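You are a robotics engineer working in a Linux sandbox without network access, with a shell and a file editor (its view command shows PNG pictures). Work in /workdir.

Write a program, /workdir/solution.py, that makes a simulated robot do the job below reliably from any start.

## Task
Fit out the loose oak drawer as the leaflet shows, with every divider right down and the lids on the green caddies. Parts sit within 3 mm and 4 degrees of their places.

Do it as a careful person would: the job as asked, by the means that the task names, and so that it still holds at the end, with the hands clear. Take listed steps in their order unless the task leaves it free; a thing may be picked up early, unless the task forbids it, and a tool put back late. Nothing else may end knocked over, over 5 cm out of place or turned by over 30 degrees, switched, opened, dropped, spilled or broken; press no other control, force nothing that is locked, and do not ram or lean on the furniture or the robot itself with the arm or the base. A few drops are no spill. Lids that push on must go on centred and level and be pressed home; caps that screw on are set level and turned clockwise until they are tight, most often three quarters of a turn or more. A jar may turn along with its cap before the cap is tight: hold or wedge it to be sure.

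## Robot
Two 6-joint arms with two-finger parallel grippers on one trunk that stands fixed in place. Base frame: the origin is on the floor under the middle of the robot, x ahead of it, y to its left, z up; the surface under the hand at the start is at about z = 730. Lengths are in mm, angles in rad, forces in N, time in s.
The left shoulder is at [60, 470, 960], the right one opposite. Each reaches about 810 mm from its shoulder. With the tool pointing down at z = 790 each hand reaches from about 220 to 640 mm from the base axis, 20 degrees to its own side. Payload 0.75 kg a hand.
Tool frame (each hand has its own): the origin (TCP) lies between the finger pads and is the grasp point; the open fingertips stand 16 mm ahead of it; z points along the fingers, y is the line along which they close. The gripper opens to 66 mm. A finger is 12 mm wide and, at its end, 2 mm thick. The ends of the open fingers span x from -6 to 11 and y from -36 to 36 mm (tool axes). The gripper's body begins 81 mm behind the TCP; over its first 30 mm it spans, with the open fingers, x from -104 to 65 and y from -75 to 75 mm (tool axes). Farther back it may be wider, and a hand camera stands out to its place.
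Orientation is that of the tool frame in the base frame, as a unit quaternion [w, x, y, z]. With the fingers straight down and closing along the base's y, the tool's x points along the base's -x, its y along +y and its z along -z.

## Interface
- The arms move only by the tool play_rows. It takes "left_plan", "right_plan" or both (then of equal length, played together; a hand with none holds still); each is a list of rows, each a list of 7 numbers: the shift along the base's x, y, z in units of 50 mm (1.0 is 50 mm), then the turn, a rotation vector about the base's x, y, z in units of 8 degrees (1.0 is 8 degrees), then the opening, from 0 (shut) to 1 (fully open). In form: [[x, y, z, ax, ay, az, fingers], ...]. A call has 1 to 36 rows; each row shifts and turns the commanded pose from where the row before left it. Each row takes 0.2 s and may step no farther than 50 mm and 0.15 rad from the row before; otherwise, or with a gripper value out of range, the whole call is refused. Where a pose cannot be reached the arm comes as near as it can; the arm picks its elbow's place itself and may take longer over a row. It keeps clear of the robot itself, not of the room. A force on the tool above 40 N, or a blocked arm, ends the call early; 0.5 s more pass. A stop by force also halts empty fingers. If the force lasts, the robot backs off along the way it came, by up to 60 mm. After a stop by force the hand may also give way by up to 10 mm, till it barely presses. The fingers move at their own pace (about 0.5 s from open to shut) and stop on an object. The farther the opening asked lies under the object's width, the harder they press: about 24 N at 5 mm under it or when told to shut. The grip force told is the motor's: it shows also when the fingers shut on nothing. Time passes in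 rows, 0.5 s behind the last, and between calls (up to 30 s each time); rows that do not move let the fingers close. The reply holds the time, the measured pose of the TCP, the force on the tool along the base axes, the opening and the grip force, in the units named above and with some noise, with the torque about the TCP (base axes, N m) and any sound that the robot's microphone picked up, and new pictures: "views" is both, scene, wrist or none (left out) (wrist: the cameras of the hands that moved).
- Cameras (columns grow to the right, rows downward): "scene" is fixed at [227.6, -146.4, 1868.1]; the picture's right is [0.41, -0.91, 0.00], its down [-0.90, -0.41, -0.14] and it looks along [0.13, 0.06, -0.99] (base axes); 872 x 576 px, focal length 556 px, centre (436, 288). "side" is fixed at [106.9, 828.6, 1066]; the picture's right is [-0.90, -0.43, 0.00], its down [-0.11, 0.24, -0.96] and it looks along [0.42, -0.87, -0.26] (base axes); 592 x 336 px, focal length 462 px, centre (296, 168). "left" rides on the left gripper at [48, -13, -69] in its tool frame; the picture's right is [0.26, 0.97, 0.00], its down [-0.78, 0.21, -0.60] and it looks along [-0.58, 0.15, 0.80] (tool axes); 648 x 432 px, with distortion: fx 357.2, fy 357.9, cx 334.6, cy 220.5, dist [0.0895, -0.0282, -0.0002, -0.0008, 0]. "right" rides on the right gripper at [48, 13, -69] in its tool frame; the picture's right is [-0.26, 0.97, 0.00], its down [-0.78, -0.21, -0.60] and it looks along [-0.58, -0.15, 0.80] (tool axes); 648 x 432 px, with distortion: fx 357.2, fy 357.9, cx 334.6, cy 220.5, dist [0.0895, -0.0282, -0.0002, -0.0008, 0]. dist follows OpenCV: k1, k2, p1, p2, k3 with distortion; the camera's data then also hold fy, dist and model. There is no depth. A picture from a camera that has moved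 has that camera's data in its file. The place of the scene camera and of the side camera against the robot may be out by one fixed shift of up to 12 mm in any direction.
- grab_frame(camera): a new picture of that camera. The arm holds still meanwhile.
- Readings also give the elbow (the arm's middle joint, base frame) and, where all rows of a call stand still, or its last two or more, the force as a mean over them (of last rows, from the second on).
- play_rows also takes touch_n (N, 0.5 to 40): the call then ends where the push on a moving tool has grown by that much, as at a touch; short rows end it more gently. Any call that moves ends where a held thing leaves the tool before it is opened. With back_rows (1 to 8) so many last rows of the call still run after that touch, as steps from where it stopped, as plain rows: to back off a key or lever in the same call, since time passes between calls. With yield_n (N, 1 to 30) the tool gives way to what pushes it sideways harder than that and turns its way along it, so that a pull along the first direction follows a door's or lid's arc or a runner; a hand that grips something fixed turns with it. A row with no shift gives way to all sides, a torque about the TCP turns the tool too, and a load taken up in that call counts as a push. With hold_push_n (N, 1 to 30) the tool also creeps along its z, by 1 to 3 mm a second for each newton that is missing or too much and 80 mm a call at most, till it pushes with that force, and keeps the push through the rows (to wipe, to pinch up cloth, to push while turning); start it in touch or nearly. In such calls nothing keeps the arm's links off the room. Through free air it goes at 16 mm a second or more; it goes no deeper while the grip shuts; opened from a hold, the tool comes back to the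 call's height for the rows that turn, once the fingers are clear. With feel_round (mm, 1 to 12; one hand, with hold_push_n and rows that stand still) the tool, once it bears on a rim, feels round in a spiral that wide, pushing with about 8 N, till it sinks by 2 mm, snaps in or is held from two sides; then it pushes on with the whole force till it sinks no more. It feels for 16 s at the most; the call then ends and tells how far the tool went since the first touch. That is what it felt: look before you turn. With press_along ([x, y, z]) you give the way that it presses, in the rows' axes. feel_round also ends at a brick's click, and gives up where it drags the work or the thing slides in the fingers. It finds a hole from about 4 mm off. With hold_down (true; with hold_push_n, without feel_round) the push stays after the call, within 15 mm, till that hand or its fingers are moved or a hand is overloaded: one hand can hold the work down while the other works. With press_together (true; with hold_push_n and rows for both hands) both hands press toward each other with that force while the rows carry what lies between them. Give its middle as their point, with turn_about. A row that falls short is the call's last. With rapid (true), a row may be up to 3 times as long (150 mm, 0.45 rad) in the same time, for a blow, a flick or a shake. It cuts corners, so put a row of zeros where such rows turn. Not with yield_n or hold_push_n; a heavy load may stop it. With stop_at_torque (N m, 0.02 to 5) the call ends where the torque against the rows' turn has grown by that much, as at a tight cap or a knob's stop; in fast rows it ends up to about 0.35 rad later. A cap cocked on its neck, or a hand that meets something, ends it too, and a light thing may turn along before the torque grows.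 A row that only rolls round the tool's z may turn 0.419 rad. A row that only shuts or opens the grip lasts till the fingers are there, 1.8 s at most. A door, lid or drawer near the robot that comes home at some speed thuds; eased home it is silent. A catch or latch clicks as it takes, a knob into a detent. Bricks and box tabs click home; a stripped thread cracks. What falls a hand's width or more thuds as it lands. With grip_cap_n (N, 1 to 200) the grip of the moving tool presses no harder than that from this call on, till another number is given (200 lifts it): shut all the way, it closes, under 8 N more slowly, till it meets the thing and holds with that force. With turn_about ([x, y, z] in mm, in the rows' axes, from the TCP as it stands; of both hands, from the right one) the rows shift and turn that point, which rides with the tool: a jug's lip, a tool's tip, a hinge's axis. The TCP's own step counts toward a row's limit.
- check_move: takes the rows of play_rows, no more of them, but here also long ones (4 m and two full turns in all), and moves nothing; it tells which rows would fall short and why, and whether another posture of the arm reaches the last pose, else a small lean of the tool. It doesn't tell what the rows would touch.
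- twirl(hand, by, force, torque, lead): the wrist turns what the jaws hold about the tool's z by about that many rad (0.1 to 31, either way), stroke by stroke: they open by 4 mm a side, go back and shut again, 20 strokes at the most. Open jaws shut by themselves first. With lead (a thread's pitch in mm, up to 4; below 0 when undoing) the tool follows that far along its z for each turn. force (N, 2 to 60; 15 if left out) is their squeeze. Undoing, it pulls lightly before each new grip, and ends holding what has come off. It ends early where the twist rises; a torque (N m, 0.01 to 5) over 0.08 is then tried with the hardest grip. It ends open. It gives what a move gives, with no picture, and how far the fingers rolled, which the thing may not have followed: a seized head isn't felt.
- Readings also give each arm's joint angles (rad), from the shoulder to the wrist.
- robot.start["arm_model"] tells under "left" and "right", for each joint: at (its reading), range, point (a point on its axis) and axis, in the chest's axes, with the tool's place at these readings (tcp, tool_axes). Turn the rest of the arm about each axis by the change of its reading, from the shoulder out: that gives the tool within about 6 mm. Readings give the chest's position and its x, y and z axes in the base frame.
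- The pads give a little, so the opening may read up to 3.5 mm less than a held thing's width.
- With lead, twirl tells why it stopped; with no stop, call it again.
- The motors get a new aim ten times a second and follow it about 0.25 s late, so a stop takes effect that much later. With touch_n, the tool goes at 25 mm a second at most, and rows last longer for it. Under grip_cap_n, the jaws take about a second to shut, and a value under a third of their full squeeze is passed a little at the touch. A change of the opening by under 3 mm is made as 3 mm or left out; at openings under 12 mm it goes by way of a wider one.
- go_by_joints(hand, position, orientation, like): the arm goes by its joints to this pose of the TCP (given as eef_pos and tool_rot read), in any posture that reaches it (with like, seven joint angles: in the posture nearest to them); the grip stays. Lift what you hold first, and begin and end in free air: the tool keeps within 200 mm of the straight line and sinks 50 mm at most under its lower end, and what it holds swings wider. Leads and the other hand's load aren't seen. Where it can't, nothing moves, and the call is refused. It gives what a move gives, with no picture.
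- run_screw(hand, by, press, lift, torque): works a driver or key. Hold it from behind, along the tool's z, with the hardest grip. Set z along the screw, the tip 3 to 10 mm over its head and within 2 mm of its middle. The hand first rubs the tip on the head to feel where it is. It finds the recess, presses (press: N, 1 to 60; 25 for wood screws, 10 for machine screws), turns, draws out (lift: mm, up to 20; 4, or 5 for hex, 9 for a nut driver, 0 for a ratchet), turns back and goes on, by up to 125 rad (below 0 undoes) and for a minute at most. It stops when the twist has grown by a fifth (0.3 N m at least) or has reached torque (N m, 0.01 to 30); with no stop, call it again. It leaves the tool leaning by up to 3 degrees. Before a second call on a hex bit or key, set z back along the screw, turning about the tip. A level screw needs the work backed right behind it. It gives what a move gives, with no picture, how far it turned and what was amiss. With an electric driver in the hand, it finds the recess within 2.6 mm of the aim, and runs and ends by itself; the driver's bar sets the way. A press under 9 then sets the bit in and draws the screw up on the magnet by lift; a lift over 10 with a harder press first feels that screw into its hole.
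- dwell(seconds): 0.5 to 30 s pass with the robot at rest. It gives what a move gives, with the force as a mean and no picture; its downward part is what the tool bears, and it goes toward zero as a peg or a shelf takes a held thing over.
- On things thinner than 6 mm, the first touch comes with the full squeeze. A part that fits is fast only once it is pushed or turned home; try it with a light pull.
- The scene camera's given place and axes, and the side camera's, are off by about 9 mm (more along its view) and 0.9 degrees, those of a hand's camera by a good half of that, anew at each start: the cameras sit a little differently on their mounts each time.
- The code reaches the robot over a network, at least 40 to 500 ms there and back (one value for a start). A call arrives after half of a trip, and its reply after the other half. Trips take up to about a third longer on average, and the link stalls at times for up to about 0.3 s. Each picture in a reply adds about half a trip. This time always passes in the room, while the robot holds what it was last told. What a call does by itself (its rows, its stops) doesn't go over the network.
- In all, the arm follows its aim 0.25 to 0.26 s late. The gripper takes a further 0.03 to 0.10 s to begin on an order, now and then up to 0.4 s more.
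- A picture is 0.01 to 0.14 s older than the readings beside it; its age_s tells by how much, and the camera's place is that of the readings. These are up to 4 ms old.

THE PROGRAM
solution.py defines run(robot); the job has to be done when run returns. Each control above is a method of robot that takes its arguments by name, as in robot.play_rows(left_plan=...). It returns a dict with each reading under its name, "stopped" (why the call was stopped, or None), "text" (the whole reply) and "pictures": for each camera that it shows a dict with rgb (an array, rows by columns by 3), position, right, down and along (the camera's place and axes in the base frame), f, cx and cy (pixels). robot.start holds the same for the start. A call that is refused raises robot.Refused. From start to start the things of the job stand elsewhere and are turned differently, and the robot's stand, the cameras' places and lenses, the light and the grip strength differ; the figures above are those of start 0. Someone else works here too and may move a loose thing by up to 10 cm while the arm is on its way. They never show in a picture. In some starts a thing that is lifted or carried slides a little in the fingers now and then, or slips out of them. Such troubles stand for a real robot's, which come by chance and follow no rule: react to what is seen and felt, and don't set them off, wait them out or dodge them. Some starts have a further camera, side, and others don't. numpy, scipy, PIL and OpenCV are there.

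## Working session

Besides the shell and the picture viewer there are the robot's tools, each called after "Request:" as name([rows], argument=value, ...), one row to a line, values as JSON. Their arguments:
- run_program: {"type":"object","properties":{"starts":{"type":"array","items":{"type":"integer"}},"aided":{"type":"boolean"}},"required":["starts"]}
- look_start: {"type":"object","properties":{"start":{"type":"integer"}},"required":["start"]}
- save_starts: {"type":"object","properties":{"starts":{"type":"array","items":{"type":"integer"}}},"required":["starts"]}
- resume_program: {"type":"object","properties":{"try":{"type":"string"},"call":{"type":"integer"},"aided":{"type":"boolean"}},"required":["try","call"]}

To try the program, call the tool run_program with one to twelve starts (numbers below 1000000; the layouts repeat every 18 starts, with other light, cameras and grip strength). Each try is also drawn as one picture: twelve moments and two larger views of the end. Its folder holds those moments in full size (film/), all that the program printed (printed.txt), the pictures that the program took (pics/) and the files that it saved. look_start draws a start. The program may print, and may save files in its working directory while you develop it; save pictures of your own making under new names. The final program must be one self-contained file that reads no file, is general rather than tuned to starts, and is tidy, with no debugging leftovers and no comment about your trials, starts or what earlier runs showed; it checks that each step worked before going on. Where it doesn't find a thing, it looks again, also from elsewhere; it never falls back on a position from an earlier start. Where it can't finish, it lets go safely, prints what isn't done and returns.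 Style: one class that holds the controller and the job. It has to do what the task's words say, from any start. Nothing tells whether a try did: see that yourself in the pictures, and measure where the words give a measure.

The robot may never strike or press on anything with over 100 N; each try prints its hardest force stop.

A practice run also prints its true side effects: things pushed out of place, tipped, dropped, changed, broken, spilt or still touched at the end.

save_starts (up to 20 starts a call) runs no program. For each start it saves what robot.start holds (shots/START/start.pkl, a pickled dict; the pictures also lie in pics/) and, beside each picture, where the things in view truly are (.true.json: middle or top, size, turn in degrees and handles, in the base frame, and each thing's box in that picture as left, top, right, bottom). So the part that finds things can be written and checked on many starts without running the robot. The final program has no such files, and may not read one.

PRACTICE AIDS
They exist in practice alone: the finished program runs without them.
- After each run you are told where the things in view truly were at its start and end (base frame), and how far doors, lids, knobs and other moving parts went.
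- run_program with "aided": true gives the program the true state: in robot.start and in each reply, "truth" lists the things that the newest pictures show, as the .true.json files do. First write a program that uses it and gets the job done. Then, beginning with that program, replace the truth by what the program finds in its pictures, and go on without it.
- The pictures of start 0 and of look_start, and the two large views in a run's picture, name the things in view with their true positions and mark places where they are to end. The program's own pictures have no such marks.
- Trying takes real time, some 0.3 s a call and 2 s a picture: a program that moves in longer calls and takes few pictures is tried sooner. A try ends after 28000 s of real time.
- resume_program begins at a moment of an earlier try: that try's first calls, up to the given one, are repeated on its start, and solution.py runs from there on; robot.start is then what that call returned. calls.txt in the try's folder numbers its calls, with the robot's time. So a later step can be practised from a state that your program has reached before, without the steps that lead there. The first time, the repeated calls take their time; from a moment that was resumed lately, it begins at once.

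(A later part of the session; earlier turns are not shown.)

```bash
cd /workdir && sed -n 1,430p src/50_job.py
```

```text
# ---------------------------------------------------------------- the controller and the job

ATTEMPTS = 25


class Trouble(Exception):
    """A step did not go as planned; the things have to be looked for anew."""


class DrawerFitter:
    """Moves the two arms, keeps a model of the bench from the pictures, and fits out the drawer."""

    def __init__(self, robot):
        self.robot, self.reply = robot, robot.start
        self.arms = {}
        for hand in SIDE:
            lens = make_view(robot.start["pictures"][hand])
            self.arms[hand] = make_arm(hand, self.reading(hand), inverse(self.reading(hand)) @ lens.pose)
            self.arms[hand].lens = lens
        self.scene = self.board = self.drawer = self.home = None    # home is where the drawer stood at first
        self.parts = []
        self.grasps = {kind: grasps_on(SHAPES[kind]) for kind in KIT}

    # ------------------------------------------------------------ moving

    def reading(self, hand):
        w, *xyz = self.reply[hand + "_tool_rot"]
        return pose(self.reply[hand + "_eef_pos"], Rotation.from_quat([*xyz, w]).as_matrix())

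    def sense(self, reply):
        self.reply = reply
        for arm in self.arms.values():
            arm.joints = joints_for(arm.hand, self.reading(arm.hand))
            if arm.held:
                arm.held.pose = self.tool(arm) @ arm.grip

    def tool(self, arm):
        return tool_at(arm, arm.joints)

    def width(self, arm):
        return self.reply[arm.hand + "_gripper_width"]

    def play(self, arm, rows):
        for first in range(0, len(rows), 36):
            plan = [[*map(float, row), arm.opening / FULL_OPENING] for row in rows[first:first + 36]]
            self.sense(self.robot.play_rows(**{arm.hand + "_plan": plan}))
            short = np.linalg.norm(offset(self.tool(arm), tool_at(arm, arm.goal))[:3]) > 15
            if self.reply["stopped"] or short and "out of reach" in self.reply["text"]:
                arm.goal, arm.aim = arm.joints, arm.joints + arm.sag
                arm.lag_doubt[:, 0, 0] += 0.01 ** 2
                raise Trouble(f"the {arm.hand} arm was stopped: {self.reply['stopped'] or 'out of reach'}")

    def drive(self, arm, path, pace=40.0, pushing=False, free=True):
        """Leads the joints through a list of readings, at so many mm a row, allowing for their friction.

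        While `pushing`, the path goes on from the last goal, so that the push is kept. Where a `free` move ends
        tells more about the friction."""
        begin = arm.joints
        at = arm.goal if pushing else begin
        lag, legs, course = arm.aim - at, [], np.zeros(6)
        for joints in path:
            moving = np.abs(joints - at) > 0.0008
            course = np.where(moving, np.sign(joints - at), course)
            needed = np.where(moving, arm.sag + arm.play * course, np.clip(lag, arm.sag - arm.play, arm.sag + arm.play))
            legs += [(at + needed, max(pace, 30))] * bool(np.abs(needed - lag).max() > 0.004) + [(joints + needed, pace)]
            at, lag = joints, needed
        commands = [links(arm.hand, arm.aim)[-1]]
        for aim, speed in legs:
            trace = [links(arm.hand, joints)[-1] for joints in np.linspace(arm.aim, aim, 5)]
            steps = np.array([offset(b, a) for a, b in zip(trace, trace[1:])])
            size = 4 * max(np.linalg.norm(steps[:, :3], axis=1).max(), 330 * np.linalg.norm(steps[:, 3:], axis=1).max())
            commands += [links(arm.hand, joints)[-1] for joints in np.linspace(arm.aim, aim, int(size / speed) + 2)[1:]]
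            arm.aim = aim
        arm.goal = at
        self.play(arm, [offset(b, a) / np.repeat([50, np.radians(8)], 3) for a, b in zip(commands, commands[1:])])
        if free and not pushing:
            self.learn_lag(arm, course, arm.joints - begin)

    def learn_lag(self, arm, course, travelled):
        """Updates each joint's sag and play from where a free move has ended."""
        arm.lag_doubt += np.diag([0.03, 0.003]) ** 2 * np.linalg.norm(travelled) + np.diag([5e-4, 2e-4]) ** 2
        for joint in np.flatnonzero(course):
            factors = np.array([1, course[joint]])
            surprise = (arm.aim - arm.joints - arm.sag - arm.play * course)[joint]
            if abs(travelled[joint]) > 0.001 or surprise * course[joint] > 0:
                doubt = arm.lag_doubt[joint]
                gain = doubt @ factors / (factors @ doubt @ factors + 0.002 ** 2)
                arm.sag[joint] += gain[0] * surprise
                arm.play[joint] = np.clip(arm.play[joint] + gain[1] * surprise, 0.001, 0.045)
                doubt -= np.outer(gain, factors @ doubt)

    def line(self, arm, start, end, pitch=25.0):
        """The readings along a straight move of the tool."""
        step = offset(end, start)
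        count = int(max(np.linalg.norm(step[:3]), 200 * np.linalg.norm(step[3:])) / pitch) + 1
        return [readings_for(arm, moved(start, step * k / count)) for k in range(1, count + 1)]

    def move(self, arm, tool, pace=15.0, free=True):
        self.drive(arm, self.line(arm, self.tool(arm), tool), pace, free=free)

    def settle(self, arm, tool, tolerance=1.0, lever=60.0, tries=4):
        """Moves to a pose until points `lever` mm from the tool are within the tolerance."""
        for _ in range(tries):
            error = offset(tool, self.tool(arm))
            if max(np.linalg.norm(error[:3]), lever * np.linalg.norm(error[3:])) < tolerance:
                return
            self.move(arm, tool)

    def fingers(self, arm, opening):
        arm.opening = min(opening, FULL_OPENING)
        self.play(arm, [np.zeros(6)] * 2)

    def trunk(self):
        return obstacle(TRUNK, pose(np.mean([arm.errors[6:9] for arm in self.arms.values()], axis=0)))

    def surroundings(self, *but):
        """The known things, except some."""
        fixed = [self.trunk(), make_thing(TABLE, self.board.pose), make_thing(BACKDROP, self.board.pose), self.board]
        return [thing for thing in fixed + [self.drawer] + self.parts if not any(thing is other for other in but)]

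    def other_arm(self, arm):
        """The other arm as obstacles."""
        other = self.arms[OTHER[arm.hand]]
        tool = self.tool(other)
        return [hand_obstacle(tool, self.width(other)), obstacle(FOREARM_BOX[None], forearm_frame(other, tool))]

    def body_points(self, arm, opening):
        points = hand_points(opening)
        return np.r_[points, place(arm.grip, arm.held.shape.outline)] if arm.held else points

    def way_to(self, arm, end, opening):
        """A path of readings to a pose, over the things and past the other arm, and how tight it is (0 to 1)."""
        start, points = self.tool(arm), self.body_points(arm, opening)
        obstacles = self.surroundings(arm.held) + self.other_arm(arm)
        ends = [(tool[:3, 3], clearance(place(tool, points), obstacles)) for tool in (start, end)]
        best, least = None, np.inf
        for aside, back, height in itertools.product((0, 110), (0, 80), (0, 110, 150, 200, 260, 340)):
            stops = [start, *[raised(tool @ pose(-back * Z), BOARD_TOP + height) for tool in (start, end)], end]
            first, last = (readings_for(arm, pose(-SIDE[arm.hand] * aside * Y) @ stop) for stop in stops[1:3])
            rise, fall = self.line(arm, *stops[:2]), [readings_for(arm, stops[2])] + self.line(arm, *stops[2:])
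            path, tightness = rise + [first, last] + fall, 0
            for joints in [joints for a, b in zip(path, path[1:])
                           for joints in np.linspace(a, b, int(np.abs(b - a).max() / 0.06) + 2)[1:]]:
                tool = tool_at(arm, joints)
                wanted = min(25, *[0.8 * room + 0.15 * np.linalg.norm(tool[:3, 3] - spot) for spot, room in ends])
                tightness = max(tightness, (wanted - clearance(place(tool, points), obstacles, wanted)) / (wanted + 2))
                if tightness >= least:
                    break
            if tightness < least:
                best, least = path, tightness
            if least < 0.1:
                break
        return best, least

    def travel(self, arm, tool, opening=None):
        """Takes the hand through free air to a pose; an idle other arm makes room for it."""
        opening = arm.opening if opening is None else opening
        widest, other = max(opening, self.width(arm)), self.arms[OTHER[arm.hand]]
        path, tightness = self.way_to(arm, tool, widest)
        room = clearance(place(tool, self.body_points(arm, widest)), self.other_arm(arm), 60)
        if (tightness > 0.3 or room < 60) and not other.held and not self.is_parked(other):
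            self.park(other)
            path, tightness = self.way_to(arm, tool, widest)
        if tightness > 0.8:
            raise Trouble(f"the {arm.hand} hand has no clear way")
        arm.opening = opening
        self.drive(arm, path, 32 if arm.held else 42)

    def parking(self, arm):
        return pose([230, -600 * SIDE[arm.hand], 1040]) @ turn(Z, -40 * SIDE[arm.hand]) @ DOWN

    def is_parked(self, arm):
        return np.linalg.norm(offset(self.tool(arm), self.parking(arm))[:3]) < 60

    def park(self, arm):
        """Takes an arm out to its side, where it hides nothing from the scene camera."""
        if self.is_parked(arm):
            return
        if self.board is None:
            above = raised(self.tool(arm), 1020)
            self.drive(arm, self.line(arm, self.tool(arm), above) + [readings_for(arm, self.parking(arm))])
        else:
            self.drive(arm, self.way_to(arm, self.parking(arm), max(arm.opening, self.width(arm)))[0])

    # ------------------------------------------------------------ looking

    def mask_arms(self, view, own=None):
        """Takes the robot's arms out of a view's free pixels."""
        for arm in self.arms.values():
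            hulls = arm_hulls(arm, self.tool(arm), self.width(arm))
            cover(view, hulls[:2] if arm is own else hulls, 5 if arm.looks > 3 else 16)

    def hand_views(self, arms):
        """New views of these arms' cameras."""
        plans = {arm.hand + "_plan": [[0.0] * 6 + [arm.opening / FULL_OPENING]] for arm in arms}
        self.sense(self.robot.play_rows(**plans, views="wrist"))
        views = []
        for arm in arms:
            view = make_view(self.reply["pictures"][arm.hand])
            view.arm, view.joints = arm, arm.joints
            expect(view)
            self.mask_arms(view, arm)
            views.append(view)
        return views

    def look(self, arms, doubts=()):
        """Takes pictures with hand cameras and learns from them; gives the views."""
        views = self.hand_views(arms)
        self.interpret(views, doubts)
        return views

    def interpret(self, views, doubts=()):
        """Fits hand cameras, the drawer and the things in doubt to the pictures."""
        for view in views:
            expect(view)
        if not any(thing is self.drawer for thing, _ in doubts):
            doubts = [(self.drawer, resting(1.2, 0.35)), *doubts]
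        things = [thing for thing, _ in doubts]
        before = [thing.pose for thing in things]
        slips = {id(arm.held): self.in_hand(arm, spread((4.5, 0, 5), (0, 5, 0))) for arm in self.arms.values() if arm.held}
        knocks = [slips.get(id(thing), 8 * doubt) for thing, doubt in doubts]
        calibrated = register(views, [self.board, self.drawer], doubts, knocks, self.surroundings())
        for view in views:
            calibrate(view)
        for thing, old in zip(things, before):
            if thing.agree < 0.45:
                thing.pose = old
        if self.drawer.agree < 0.4 and self.drawer.seen > 80 and calibrated:
            raise Trouble("the drawer is not where it was")
        self.drawer.pose = on_board(self.drawer.pose)
        for part in things:
            if part is not self.drawer and part.seat is not None:
                part.seat = inverse(self.drawer.pose) @ part.pose
        self.carry_fitted()

    def carry_fitted(self):
        """Lets the parts in the drawer follow it."""
        for part in self.parts:
            if part.seat is not None:
                part.pose = self.drawer.pose @ part.seat

    def lens(self, arm):
        """The hand's camera as a view in tool axes, without the fingers and the picture's margin."""
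        lens = Record(**{**vars(arm.lens), "pose": camera_at(arm, np.eye(4)), "free": arm.lens.free.copy()})
        cover(lens, arm_hulls(arm, np.eye(4), FULL_OPENING)[:2], 12)
        lens.free[:15] = lens.free[-15:] = lens.free[:, :15] = lens.free[:, -15:] = False
        return lens

    def viewpoints(self, arm, points, distances=(190, 250, 320), yaws=range(0, 360, 20), leans=(0, -17, 17),
                   room=25.0, also=()):
        """For each attitude of the hand, the pose from which its camera shows the points best: worth and pose."""
        lens, body = self.lens(arm), hand_points(FULL_OPENING)
        ahead = [lens.pose[:3, 3] + distance * sight_lines(lens, np.array([lens.centre[0], row]))
                 for distance in distances for row in (95, 190)]
        obstacles = self.surroundings() + self.other_arm(arm) + list(also)
        solid, found = [thing for thing in obstacles if thing.shape is not BACKDROP], []
        for yaw, lean in itertools.product(yaws, leans):
            options = []
            for spot in ahead:
                tool = pose(points.mean(0)) @ turn(Z, yaw) @ DOWN @ turn(Y, lean) @ pose(-spot)
                if self.awkwardness(arm, tool) < 1 and clearance(place(tool, body), obstacles, room) == room:
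                    rays = place(tool, lens.pose[:3, 3]) - points
                    length = np.linalg.norm(rays, axis=1)
                    worth = np.sqrt(np.clip(rays[:, 2] / length, 0, 0.7)) * 250 / (length + 80)
                    worth *= lookup(lens.free, project(lens, place(inverse(tool), points)))
                    worth *= cast(solid, points[0] + rays[0], -unit(rays))[0] > length - 3
                    options += [(worth.mean() - self.awkwardness(arm, tool), tool)] * bool(worth.any())
            found += sorted(options, key=lambda option: option[0])[-1:]
        return sorted(found, key=lambda option: -option[0])

    def awkwardness(self, arm, tool):
        return 0.03 * strain(arm, tool) + 0.015 * np.abs(readings_for(arm, tool) - arm.joints).sum()

    def go_to_first(self, arm, options):
        """Takes the open hand to the first of these poses that it has a clear way to."""
        for _, tool in options[:6]:
            if self.way_to(arm, tool, FULL_OPENING)[1] < 0.3 or not self.arms[OTHER[arm.hand]].held:
                self.travel(arm, tool, FULL_OPENING)
                return True
        return False

    # ------------------------------------------------------------ finding the things

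    def scene_view(self):
        """A new view of the fixed camera, with both arms out of its way."""
        for arm in self.arms.values():
            self.park(arm)
        view = make_view(self.robot.grab_frame(camera="scene")["pictures"]["scene"])
        view.pose = view.pose if self.scene is None else self.scene
        self.mask_arms(view)
        return view

    def find_bench(self, view):
        """Finds the board and the drawer. The board as the fixed camera sees it sets the frame for all else."""
        board = make_thing(SHAPES["board"], pose([480, 0, BOARD_TOP]))
        sweep(view, board, [board, make_thing(TABLE, board.pose)], 190, 10)
        drawer = make_thing(SHAPES["drawer"], board.pose)
        world = [make_thing(TABLE, board.pose), make_thing(BACKDROP, board.pose), board]
        fit([view], [board], world, [(view, spread(10, 1)), (board, resting(40, 3))], (12, 9) + WIDE)
        sweep(view, drawer, world + [drawer], 130, 14)
        balance(view, world + [drawer])
        fit([view], [board, drawer], world + [drawer],
            [(drawer, resting(5, 2)), (view, spread(10, 1)), (board, resting(40, 3))], WIDE[2:], [resting(8, 1)])
        if min(board.agree, drawer.agree) < 0.5:
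            raise Trouble("the board and the drawer are not in sight")
        board.pose, drawer.pose, self.home = on_board(board.pose), on_board(drawer.pose), on_board(drawer.pose)
        self.scene, self.board, self.drawer = view.pose, board, drawer

    def review(self, view):
        """Follows the drawer in a view of the fixed camera, and doubts the loose parts that have left their places."""
        balance(view, self.surroundings())
        for mm, degrees in ((0, 0), (110, 25)):
            if mm:
                sweep(view, self.drawer, self.surroundings(*self.parts), mm, degrees)
                self.carry_fitted()
            fit([view], [self.drawer], self.surroundings(), [(self.drawer, resting(5, 2))], WIDE[2:], [resting(8, 1)])
            self.drawer.pose = on_board(self.drawer.pose)
            self.carry_fitted()
            if self.drawer.agree > 0.6:
                break
        else:
            raise Trouble("the drawer is not in sight")
        for part in self.parts:
            if part.seat is None:
                twin = make_thing(part.shape, part.pose)
                fit([view], [twin], self.surroundings(part) + [twin], [(twin, resting(3, 3))], WIDE[2:])
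                shift = np.abs(corner_shifts(part.shape, twin.pose, part.pose)).max()
                part.sure &= twin.seen < 6 or twin.agree > 0.55 and shift < 3.5

    def take_bearings(self, arm):
        """Has a hand look at the bench from several sides, which tells the errors of its arm; gives the views."""
        side, views = -SIDE[arm.hand], []
        for along, yaw, lean in ((110, -20, 0), (290, 50, 0), (60, -90, 10), (200, -30, -25), (370, 0, 25),
                                 (150, -140, 0), (380, -60, -10)):
            points = place(self.board.pose, block((-120, 0, 120), side * (along + np.array([-90, 0, 90])), [45]))
            if self.go_to_first(arm, self.viewpoints(arm, points, (280, 360), side * (yaw + np.array([-20, 0, 20])),
                                                     [lean], 70 if arm.looks < 2 else 40)):
                views += self.look([arm])
        for share in (0.4, 0.2) if len(views) > 3 else ():    # early fits may have misled; go over them, best first
            arm.error_doubt = np.diag((share * ERROR_SIZES) ** 2)
            for view in sorted(views, key=lambda view: -view.agree * min(view.seen, 200)):
                self.interpret([view])
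        self.park(arm)
        return [view for view in views if view.agree > 0.62]

    def missing(self):
        return KIT - Counter(part.kind for part in self.parts)

    def recognise(self, views):
        """Seeks all parts that are not known for sure in these views."""
        guesses = [(part.kind, part.pose) for part in self.parts if part.seat is not None and not part.sure]
        self.parts = [part for part in self.parts if part.sure]
        guesses += [(kind, self.drawer.pose @ seat) for kind, seat in self.open_seats()]
        if not self.missing():
            return
        random, world, found = np.random.default_rng(len(views)), self.surroundings(), []
        evidences = [make_evidence(view, world) for view in views]
        for kind in sorted(self.missing().elements(), key=HUNTING_ORDER.index):
            part = seek(SHAPES[kind], evidences, world + found, ground_of(world + found, self.board),
                        [where for guessed, where in guesses if guessed == kind], random)
            if part:
                found.append(part)
                for evidence in evidences:
                    explain(evidence, [part])
        fit(views, [self.board, self.drawer] + self.parts + found, world + found,
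            [(view, spread(0.7, 0.13)) for view in views[1:]] + [(part, spread(2.5, 4)) for part in found],
            WIDE[1:], spacing=8)
        for part in found:
            part.margin = tell_notches(views, part, world + found) if part.kind in NOTCHES else np.inf
        for part in sorted(found, key=lambda part: -part.margin):
            part.sure = (len(views) > 1 and part.kind in self.missing()
                         and part.agree > 0.65 and part.seen > 70 and part.margin > 2.5)
            in_drawer = inverse(self.drawer.pose) @ part.pose
            part.seat = in_drawer if (np.abs(in_drawer[:2, 3]) < [138, 160]).all() else None
            self.parts.append(part)

    def examine(self, part, views):
        """Looks at a part from near by, at its face and from elsewhere than in these views; gives the new view."""
        points, options = place(part.pose, block(*part.shape.solids[0].T)), []
        eyes = np.array([view.pose[:3, 3] for view in views] + [1e4 * Z])
        for arm in self.arms.values():
            for worth, tool in self.viewpoints(arm, points, leans=(0, -17, -34, -50, 17)):
                eye = camera_at(arm, tool)[:3, 3]
                worth *= min(np.linalg.norm(eyes - eye, axis=1).min() / 150, 1)
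                options.append((worth * (0.4 + abs(unit(eye - part.pose[:3, 3]) @ part.pose[:3, 1])), arm, tool))
        if not options:
            return []
        _, arm, tool = max(options, key=lambda option: option[0])
        self.travel(arm, tool, FULL_OPENING)
        return self.look([arm])

    def survey(self):
        """Seeks all things that are not known for sure: with the fixed camera, then with those of the hands."""
        views = [self.scene_view()]
        if self.board is None:
            self.find_bench(views[0])
        self.review(views[0])
        self.recognise(views)
        searched = False
        for _ in range(4):
            doubtful = [part for part in self.parts if not part.sure]
            if not searched and (self.missing() or min(arm.looks for arm in self.arms.values()) < 4):
                views, searched = sum(map(self.take_bearings, self.arms.values()), views), True
            elif doubtful:
                for part in doubtful:
                    views += self.examine(part, views)
            else:
                break
            self.recognise(views)

    # ------------------------------------------------------------ held parts

    def grips(self, arm, grasp):
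        return abs(self.width(arm) + 1 - grasp.width) < 3.5

    def check_hold(self, arm):
        """Makes sure that the hand still has its part."""
        if not self.grips(arm, arm.grasp):
            raise Trouble(f"the {arm.held.kind} has slipped in the {arm.hand} hand")

    def in_hand(self, arm, covariance):
        """A covariance of the held part that is given at the pads, in base axes."""
        return carried(covariance, self.tool(arm) @ pose(10 * Z), arm.held.pose[:3, 3])

    def doubt_in_hand(self, arm):
        """How a held part may lie off its known place between the pads."""
        return self.in_hand(arm, spread((1.3, 0.8, 1.5), (0.8, 1.4, 3) if arm.held.kind == "lid" else (0.45, 1.4, 0.45)))
```

```bash
cd /workdir && sed -n 430,840p src/50_job.py
```

```text
    def measure_held(self, arm, slack=0.0):
        """Looks at a held part with both cameras, and learns how it lies in the hand if that has changed."""
        part, grip = arm.held, arm.grip
        arm.grip = lined_up(arm.grasp, inverse(grip @ arm.grasp.pose), 0.6)
        self.look(list(self.arms.values()), [(part, self.doubt_in_hand(arm))])
        self.check_hold(arm)
        changed = np.abs(corner_shifts(part.shape, part.pose, self.tool(arm) @ grip)).max() > slack
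        arm.grip = inverse(self.tool(arm)) @ part.pose if changed else grip

    def watch(self, arm, drop=0.0, tried=()):
        """Brings the free hand to a new stance where its camera tells most about the part in this one."""
        observer, part, tool = self.arms[OTHER[arm.hand]], arm.held, self.tool(arm)
        box, lower = part.shape.solids[0], pose(-0.3 * drop * Z)
        lowered, hands = make_thing(part.shape, lower @ part.pose), [
            hand_obstacle(pose(-share * drop * Z) @ tool, self.width(arm) + 20) for share in (0.3, 1)]
        points = place(part.pose, block(np.linspace(*box[:, 0], 4), *box.T[1:]))
        lens, world = self.lens(observer), self.surroundings(part) + [lowered, hands[0]]
        mount, known, options = lens.pose, np.linalg.inv(4 * self.doubt_in_hand(arm)), []
        levers = np.concatenate([np.c_[np.eye(3), np.cross(np.eye(3), point - part.pose[:3, 3]).T] for point in points])
        for _, stance in self.viewpoints(observer, points, (190, 250, 320, 400), leans=(0, -17, -34, -50),
                                         room=30, also=hands):
            lens.pose = stance @ mount
            left = levers @ np.linalg.inv(known + information(lens, lowered, world)) @ levers.T
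            repeats = sum(np.linalg.norm(offset(stance, other)[3:]) < 0.7 for other in tried)
            options.append((np.log(left.trace()) / 2 + 1.5 * self.awkwardness(observer, stance) + repeats, stance))
        self.go_to_first(observer, sorted(options, key=lambda option: option[0]))

    # ------------------------------------------------------------ taking and passing parts

    def approach(self, arm, thing, way, doubt):
        """Brings the hand behind its grasp on a thing, and looks at the thing from there."""
        behind = thing.pose @ way.tool @ pose(-62 * Z)
        obstacles = self.surroundings() + self.other_arm(arm)
        openings = [opening for opening in (FULL_OPENING, 48) if opening > way.opening
                    and clearance(place(behind, hand_points(opening)), obstacles) > 10]
        self.travel(arm, behind, max(openings + [way.opening]))
        if thing is self.drawer:
            self.look([arm])
        else:
            self.look([arm], [(thing, doubt)])
        if thing.agree < 0.45:
            raise Trouble(f"the {thing.kind} is not where it was")

    def pinch(self, arm, tool, opening):
        """Moves the fingers in along their length and shuts them."""
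        arm.opening = opening
        self.move(arm, tool @ pose(-40 * Z))
        self.settle(arm, tool @ pose(-26 * Z), 2.0, tries=3)
        friction = arm.sag.copy(), arm.play.copy()
        for back in (12, 4, 0):
            self.move(arm, tool @ pose(-back * Z), 8)
            if (inverse(tool) @ self.tool(arm))[2, 3] < -back - 7.5:
                arm.sag, arm.play = friction
                self.move(arm, tool @ pose(-62 * Z), free=False)
                raise Trouble(f"the {arm.hand} fingers have met something")
        self.settle(arm, tool, 1.2, tries=2)
        self.fingers(arm, 0)

    def note_hold(self, arm, part, grasp, meant):
        """Notes how a part lies in the shut fingers, which have lined it up with their pads."""
        if not self.grips(arm, grasp):
            raise Trouble(f"the {arm.hand} hand has missed the {part.kind}")
        arm.held, arm.grasp, arm.grip = part, grasp, lined_up(grasp, inverse(part.pose @ meant) @ self.tool(arm))

    def take(self, arm, part, grasp, way):
        """Picks up a part that rests somewhere."""
        part.sure = False
        self.approach(arm, part, way, spread((1.5, 1.5, 1.0), (0.3, 0.3, 0.9)))
        self.pinch(arm, part.pose @ way.tool, way.opening)
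        part.seat = None
        self.note_hold(arm, part, grasp, way.tool)
        self.move(arm, pose(40 * Z) @ self.tool(arm), 8, free=False)
        self.check_hold(arm)

    def let_go(self, arm, away):
        """Eases the push, opens the fingers as far as there is room, and draws them off by a step."""
        self.drive(arm, [arm.joints], free=False)
        others, room = self.surroundings(arm.held) + self.other_arm(arm), arm.grasp.spare if arm.held else FULL_OPENING
        spares = [spare for spare in (26, 20, 15) if clearance(
            place(self.tool(arm), hand_points(min(self.width(arm) + spare, FULL_OPENING))), others) > 2]
        arm.held = None
        self.fingers(arm, self.width(arm) + min(max(spares + [10]), room))
        self.move(arm, pose(away) @ self.tool(arm), 10, free=False)

    def hand_over(self, giver, taker, grasp):
        """Passes the held part to the other hand, in the air."""
        part = giver.held
        where = meeting(giver, inverse(giver.grip), taker, grasp.pose)
        if where is None:
            raise Trouble(f"the hands cannot meet at the {part.kind}")
        self.travel(giver, where @ inverse(giver.grip))
        self.watch(giver)
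        self.measure_held(giver)
        self.move(giver, where @ inverse(giver.grip))
        opening = min(grasp.width + 18, FULL_OPENING)
        self.travel(taker, part.pose @ grasp.pose @ pose(-60 * Z), opening)
        self.check_hold(giver)
        self.pinch(taker, part.pose @ grasp.pose, opening)
        self.note_hold(taker, part, grasp, grasp.pose)
        self.let_go(giver, -60 * self.tool(giver)[:3, 2])
        self.check_hold(taker)

    def put_down(self, arm):
        """Sets the held part down on a free and level spot."""
        part = arm.held
        self.move(arm, raised(self.tool(arm), BOARD_TOP + 130), 10, free=False)
        others, options = self.surroundings(part), []
        ground, apart = ground_of(others, self.board), self.surroundings(part, self.board)[2:]
        spots = place(self.board.pose, block(range(-150, 100, 50), range(-540, 541, 45), [0]))
        for spot, yaw, roll in itertools.product(spots, range(0, 360, 30), (0, 90, -90, 180)):
            where = pose(spot) @ turn(Z, yaw) @ turn(X, roll)
            if strain(arm, where @ inverse(arm.grip)) < np.inf:
                points = place(where, part.shape.outline)
                heights = ground(points)
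                if np.ptp(heights) < 1 and abs(heights[0] - BOARD_TOP) < BOARD_THICK + 1:
                    lift = pose((heights[0] - points[:, 2].min() + 1) * Z)
                    tool, room = lift @ where @ inverse(arm.grip), clearance(place(lift, points), apart, 40)
                    cost = stance_cost(arm, tool, self.width(arm) + 10, others) + bool(roll) + (40 / (room + 1)) ** 2
                    options.append((cost + np.linalg.norm(offset(tool, self.tool(arm))) / 300, tool))
        cost, tool = min(options, key=lambda option: option[0], default=(np.inf, None))
        if cost == np.inf:
            raise Trouble(f"there is no room to put the {part.kind} down")
        self.travel(arm, pose(40 * Z) @ tool)
        self.settle(arm, pose(8 * Z) @ tool, 2.0, tries=3)
        self.push_through(arm, [pose(-3 * Z) @ tool])
        self.let_go(arm, 60 * Z)

    def empty_hands(self):
        """Lets go of what the fingers are shut on; a part that only one hand holds is put down first."""
        for arm in self.arms.values():
            if arm.held and self.width(arm) < 2:
                arm.held = None
        for arm in sorted(self.arms.values(), key=lambda arm: arm.held is not None):
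            if arm.held and not self.arms[OTHER[arm.hand]].held:
                self.put_down(arm)
            elif arm.opening == 0:
                self.let_go(arm, -60 * self.tool(arm)[:3, 2])

    # ------------------------------------------------------------ putting parts in

    def push_through(self, arm, tools, pace=5.0):
        """Leads the tool through poses that may lie beyond what it touches."""
        path, start = [], tool_at(arm, arm.goal)
        for tool in tools:
            path += self.line(arm, start, tool, 14)
            start = tool
        self.drive(arm, path, pace, pushing=True)

    def press(self, arm, newtons):
        self.drive(arm, [arm.joints + give(arm, -newtons * Z)], 7, pushing=True)

    def misfit(self, part, seat):
        """Where the part's corners are from where they belong, in the drawer's axes."""
        return corner_shifts(part.shape, inverse(self.drawer.pose) @ part.pose, seat)

    def over(self, arm, seat, height, aside=(0, 0)):
        """The tool pose that holds the part so high over its seat."""
        return self.drawer.pose @ pose([*aside, height]) @ seat @ inverse(arm.grip)

    def sink(self, arm, seat, top, bottom, radius):
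        """Lowers the held part between two heights over its seat, circling so that it finds its way in."""
        heights = np.arange(top, max(bottom, 2), -1.4) if radius else []
        tools = [self.over(arm, seat, height, radius * np.array(aside))
                 for height, aside in zip(heights, itertools.cycle(((1, 1), (-1, 1), (-1, -1), (1, -1))))]
        self.push_through(arm, tools + [self.over(arm, seat, bottom)], 7)

    def coax(self, arm, seat):
        """Works in a long divider of which one end has caught on the rim. Its other end is pushed to the back of its
        groove, which puts the length right, and serves as the pivot for sweeping the caught end over its groove."""
        length = np.ptp(arm.held.shape.bounds[:, 0])
        ends = self.misfit(arm.held, seat)[:, 2].reshape(2, 4).mean(1)
        way, tools = np.sign(ends[1] - ends[0]), []
        for drop, aside in enumerate((0, 0, 2.5, -2.5, 4.5, -4.5, 0), 1):
            high = ends.max() - drop
            tilt = turn(Y, -way * np.degrees((high - ends.min()) / length))
            tools.append(self.drawer.pose @ seat @ pose([-6 * way, aside, (high + ends.min()) / 2]) @ tilt
                         @ inverse(arm.grip))
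        self.push_through(arm, tools, 3)
        self.measure_held(arm, 2.5)

    def check_reach(self, arm, seat):
        """Makes sure that the hand can still bring its part to the seat, as the part now lies in it."""
        tool = self.over(arm, seat, 0)
        if np.linalg.norm(span(arm, tool)) > LONGEST + 6 or not clearance(place(tool, PALM_POINTS), [self.drawer]):
            raise Trouble(f"the {arm.held.kind} has turned too far in the {arm.hand} hand")

    def lower(self, arm, seat, level, home):
        """Works the held part down from a height over its seat; tells whether it has come within `home` of it."""
        part, blocked, radius = arm.held, True, 2.0
        lever = part.shape.bounds[1, 0]
        while radius < 4:
            self.check_reach(arm, seat)
            if blocked:
                self.move(arm, self.over(arm, seat, level + 5), free=False)
                self.settle(arm, self.over(arm, seat, level + 5), 2.0, lever, 1)
                self.measure_held(arm)
                self.check_reach(arm, seat)
                self.settle(arm, self.over(arm, seat, level + 1), 1.0, lever, 3)
            goal = level - 14 if level > 14 else -3
            self.sink(arm, seat, level, goal, radius if goal > 0 or blocked else 0)
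            self.measure_held(arm, 2.5)
            heights = self.misfit(part, seat)[:, 2]
            if lever > 100 and heights.max() > RIM - FLOOR - 3 > heights.min() + 4:
                self.coax(arm, seat)
                heights = self.misfit(part, seat)[:, 2]
            if goal < 0 and heights.max() < home:
                return True
            blocked = heights.max() > max(goal, 0) + 7 or goal < 0
            level, radius = (heights.max() + 4, radius + 0.55) if blocked else (min(goal, heights.mean()), radius)
        return False

    def put_in(self, arm, seat):
        """Lowers the held part into its seat, under the eye of the other hand, and lets it go."""
        part, stances = arm.held, []
        level, home, force = (10.0, 3.5, 16.0) if part.kind == "lid" else (RIM - FLOOR + 4, 8.0, 8.0)
        self.travel(arm, self.over(arm, seat, level + 30))
        for _ in range(3):
            self.check_hold(arm)
            self.watch(arm, level + 30, stances)
            self.measure_held(arm)
            if self.lower(arm, seat, level, home):
                break
            self.move(arm, self.over(arm, seat, level + 30), free=False)
            stances.append(self.tool(self.arms[OTHER[arm.hand]]))
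        else:
            if self.caddy_under(seat):
                self.caddy_under(seat).sure = False
            raise Trouble(f"the {part.kind} does not go in")
        self.press(arm, force)
        self.let_go(arm, 45 * Z)
        part.seat = seat
        self.carry_fitted()
        self.verify(part)

    def confirm(self, part, views):
        """Tells whether these views, to which a part has just been fitted, show it in its seat."""
        evidences = [make_evidence(view, self.surroundings(part)) for view in views]
        part.sure = part.seen > 15 and part.agree > 0.5 and self.is_fitted(part) and presence(evidences, part)[1] > 0.3
        return part.sure

    def verify(self, part):
        """Makes sure that a part sits in its seat, if need be by looking from other sides."""
        views = []
        for attempt in range(3):
            if attempt:
                views += self.examine(part, views)
            if self.confirm(part, self.look(list(self.arms.values()), [(part, spread(0.8, 0.6))])):
                return
        raise Trouble(f"the {part.kind} does not sit in its place")

    # ------------------------------------------------------------ the drawer

    def way_to_slide(self, distance):
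        """The hand and grasp for sliding the drawer so far toward the robot; None where there is no room for it."""
        shift, options = pose(-distance * X), []
        loose = [part for part in self.parts if part.seat is None]
        points = place(self.drawer.pose, self.drawer.shape.outline)
        if any(clearance(points - share * distance * X, loose) == 0 for share in np.linspace(0, 1, 16)):
            return None
        for arm, along, yaw, lean in itertools.product(self.arms.values(), (0, 58, -30), (90, -90), (0, -20, 20)):
            grasp = pose([-132, along, RIM - 12]) @ turn(Z, yaw) @ DOWN @ turn(Y, lean) @ pose((4 - TIP) * Z)
            tool = self.drawer.pose @ grasp
            cost = stance_cost(arm, tool, 34, self.surroundings()[1:]) + ((along - 15) / 50) ** 2 + (lean / 30) ** 2
            cost += stance_cost(arm, shift @ tool, 34, [self.trunk()] * bool(distance > 0))
            options += [(cost, arm, grasp)] * bool(cost < np.inf)
        return min(options, key=lambda option: option[0])[1:] if options else None

    def slide_drawer(self, distance):
        """Takes the drawer by its near wall and slides it so far toward the robot."""
        arm, grasp = self.way_to_slide(distance)
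        self.park(self.arms[OTHER[arm.hand]])
        self.approach(arm, self.drawer, Record(tool=grasp, opening=34), None)
        self.pinch(arm, self.drawer.pose @ grasp, 34)
        if not 7 < self.width(arm) < 16:
            raise Trouble("the hand has missed the drawer's wall")
        start, stood = self.tool(arm), self.drawer.pose
        way, asked = np.sign(distance), 0.0
        try:
            for _ in range(5):
                lacking = abs(distance) + 4 + way * offset(self.tool(arm), start)[0]
                if lacking < 8 or asked > abs(distance) + 75:
                    break
                asked += min(lacking, abs(distance) + 80 - asked)
                self.push_through(arm, [pose(-way * asked * X) @ start], 10)
            self.drive(arm, [arm.joints], free=False)
        finally:
            self.drawer.pose = pose(offset(self.tool(arm), start)[:3] * [1, 1, 0]) @ stood
            self.carry_fitted()
        self.fingers(arm, 34)
        self.move(arm, pose(70 * Z) @ self.tool(arm), free=False)
        self.look_at_drawer(arm, [(self.drawer, resting(2.5, 1.2))])

    def look_at_drawer(self, arm, doubts):
        rim = place(self.drawer.pose, block((-130, 130), (-140, 0, 140), [RIM]))
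        self.go_to_first(arm, self.viewpoints(arm, rim, (320, 380)))
        return self.look([arm], doubts)

    def slides(self):
        """The slides that are worth a thought: none, one as far toward the robot as there is room, and some less."""
        slides = np.arange(130, 50, -10) - self.drawn()
        farthest = next((slide for slide in slides if self.way_to_slide(slide)), 0)
        others = [slide for slide in np.array([90, 45, 0]) - self.drawn() if slide < farthest - 18 and self.way_to_slide(slide)]
        return [0] + [slide for slide in [farthest] + others if abs(slide) > 18]

    def after_slide(self, shift, things):
        """The things as they would stand with the drawer shifted."""
        return [make_thing(thing.shape, shift @ thing.pose) if thing is self.drawer or thing.seat is not None else thing
                for thing in things]

    def drawn(self):
        """How far the drawer has been slid toward the robot."""
        return self.home[0, 3] - self.drawer.pose[0, 3]

    # ------------------------------------------------------------ the job

    def is_fitted(self, part):
        return any(sits_in(part, kind, seat) for step in STEPS for kind, seat in step)

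    def caddy_under(self, seat):
        return next((part for part in self.parts if sits_in(part, "green caddy", pose(-29 * Z) @ seat)), None)

    def open_seats(self):
        """The places of the leaflet that are still to be filled, in its order. Those of lids follow the caddies."""
        seats = []
        for kind, seat in itertools.chain(*STEPS):
            caddy = self.caddy_under(seat)
            if not any(sits_in(part, kind, seat) for part in self.parts):
                seats.append((kind, pose([*caddy.seat[:2, 3], seat[2, 3]]) @ turn(Z, heading(caddy.seat)) if caddy else seat))
        return seats

    def plan(self, kind, seat):
        """The cheapest way to fill a seat: which part, by which holds, and how far to slide the drawer first."""
        grasps, best = self.grasps[kind], Record(cost=np.inf)
        parts = [part for part in self.parts if part.kind == kind and not self.is_fitted(part)]
        parts = [part for part in parts if part.seat is not None] or parts
        for rough, slide in itertools.product((False, True), self.slides()):
            shift = pose(-slide * X)
            overhang = self.board.shape.bounds[0, 0] - (inverse(self.board.pose) @ shift @ self.drawer.pose @ seat)[0, 3]
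            extra = SLIDE_COST * bool(slide) + (self.drawn() + slide) / 150 + max(overhang, 0) / 8
            if extra + 3 * rough > best.cost or rough and best.cost < 6:
                continue
            targets = [Record(seat=seat @ twist, pose=shift @ self.drawer.pose @ seat @ twist)
                       for twist in SHAPES[kind].symmetries]
            loose = [part for part in self.parts if not self.is_fitted(part)]
            puts = ways_to_put(self.arms, grasps, targets, self.after_slide(shift, self.surroundings(*loose)))
            for part in parts if puts else []:
                twin, *others = self.after_slide(shift, [part] + self.surroundings(part))
                picks = ways_to_pick(self.arms, twin, grasps, others, rough)
                route, cost = find_route(self.arms, grasps, picks, puts)
                if cost + extra < best.cost:
                    best = Record(cost=cost + extra, slide=slide, part=part, route=route, way=picks[route[0]],
                                  seat=puts[route[-1]].target.seat)
        return best

    def fill(self, kind, seat):
        """Brings a part of this kind to the seat, or slides the drawer to where that can be done."""
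        plan = self.plan(kind, seat)
        if plan.cost == np.inf:
            raise Trouble(f"no {kind} can be reached")
        if plan.slide:
            return self.slide_drawer(plan.slide)
        holds = [(self.arms[hand], self.grasps[kind][index]) for hand, index in plan.route]
        try:
            self.take(holds[0][0], plan.part, holds[0][1], plan.way)
            for (giver, _), (taker, grasp) in zip(holds, holds[1:]):
                self.hand_over(giver, taker, grasp)
            self.put_in(holds[-1][0], plan.seat)
        except Trouble:
            for _, grasp in holds:
                grasp.cost += 0.6    # so that the next try is a different one
            raise

    def finish(self):
        """Slides the drawer back to where it stood, and checks the parts that lie on top of the others."""
        if abs(self.drawn()) > 25 and self.way_to_slide(-self.drawn()):
            self.slide_drawer(-self.drawn())
        uppermost = [part for part in self.parts if part.kind in ("short divider", "walnut caddy", "lid")]
        views = self.look_at_drawer(self.arms["right"], [(part, spread(0.6, 0.5)) for part in uppermost])
        for part in [part for part in uppermost if not self.confirm(part, views)]:
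            self.verify(part)

    def attempt(self, *actions):
        """Does these things in turn; tells whether all went well."""
        try:
            for action in actions:
                action()
            return True
        except (Trouble, self.robot.Refused) as trouble:
            print(f"Trouble: {trouble}.")
            return False

    def fill_all(self):
        for _ in range(3 * sum(KIT.values())):
            if not self.open_seats():
                return
            self.fill(*self.open_seats()[0])
        raise Trouble("the job makes no headway")

    def do_job(self):
        """Works through the leaflet; after any trouble it frees the hands, looks anew and goes on."""
        done = any(self.attempt(self.empty_hands, self.survey, self.fill_all, self.finish) for _ in range(ATTEMPTS))
        self.attempt(self.empty_hands, *[partial(self.park, arm) for arm in self.arms.values()])
        left = [kind for kind, _ in self.open_seats()]
        print("The drawer is fitted out." if done else f"Not done: {', '.join(left) or 'the last check'}.")


def run(robot):
    DrawerFitter(robot).do_job()
```

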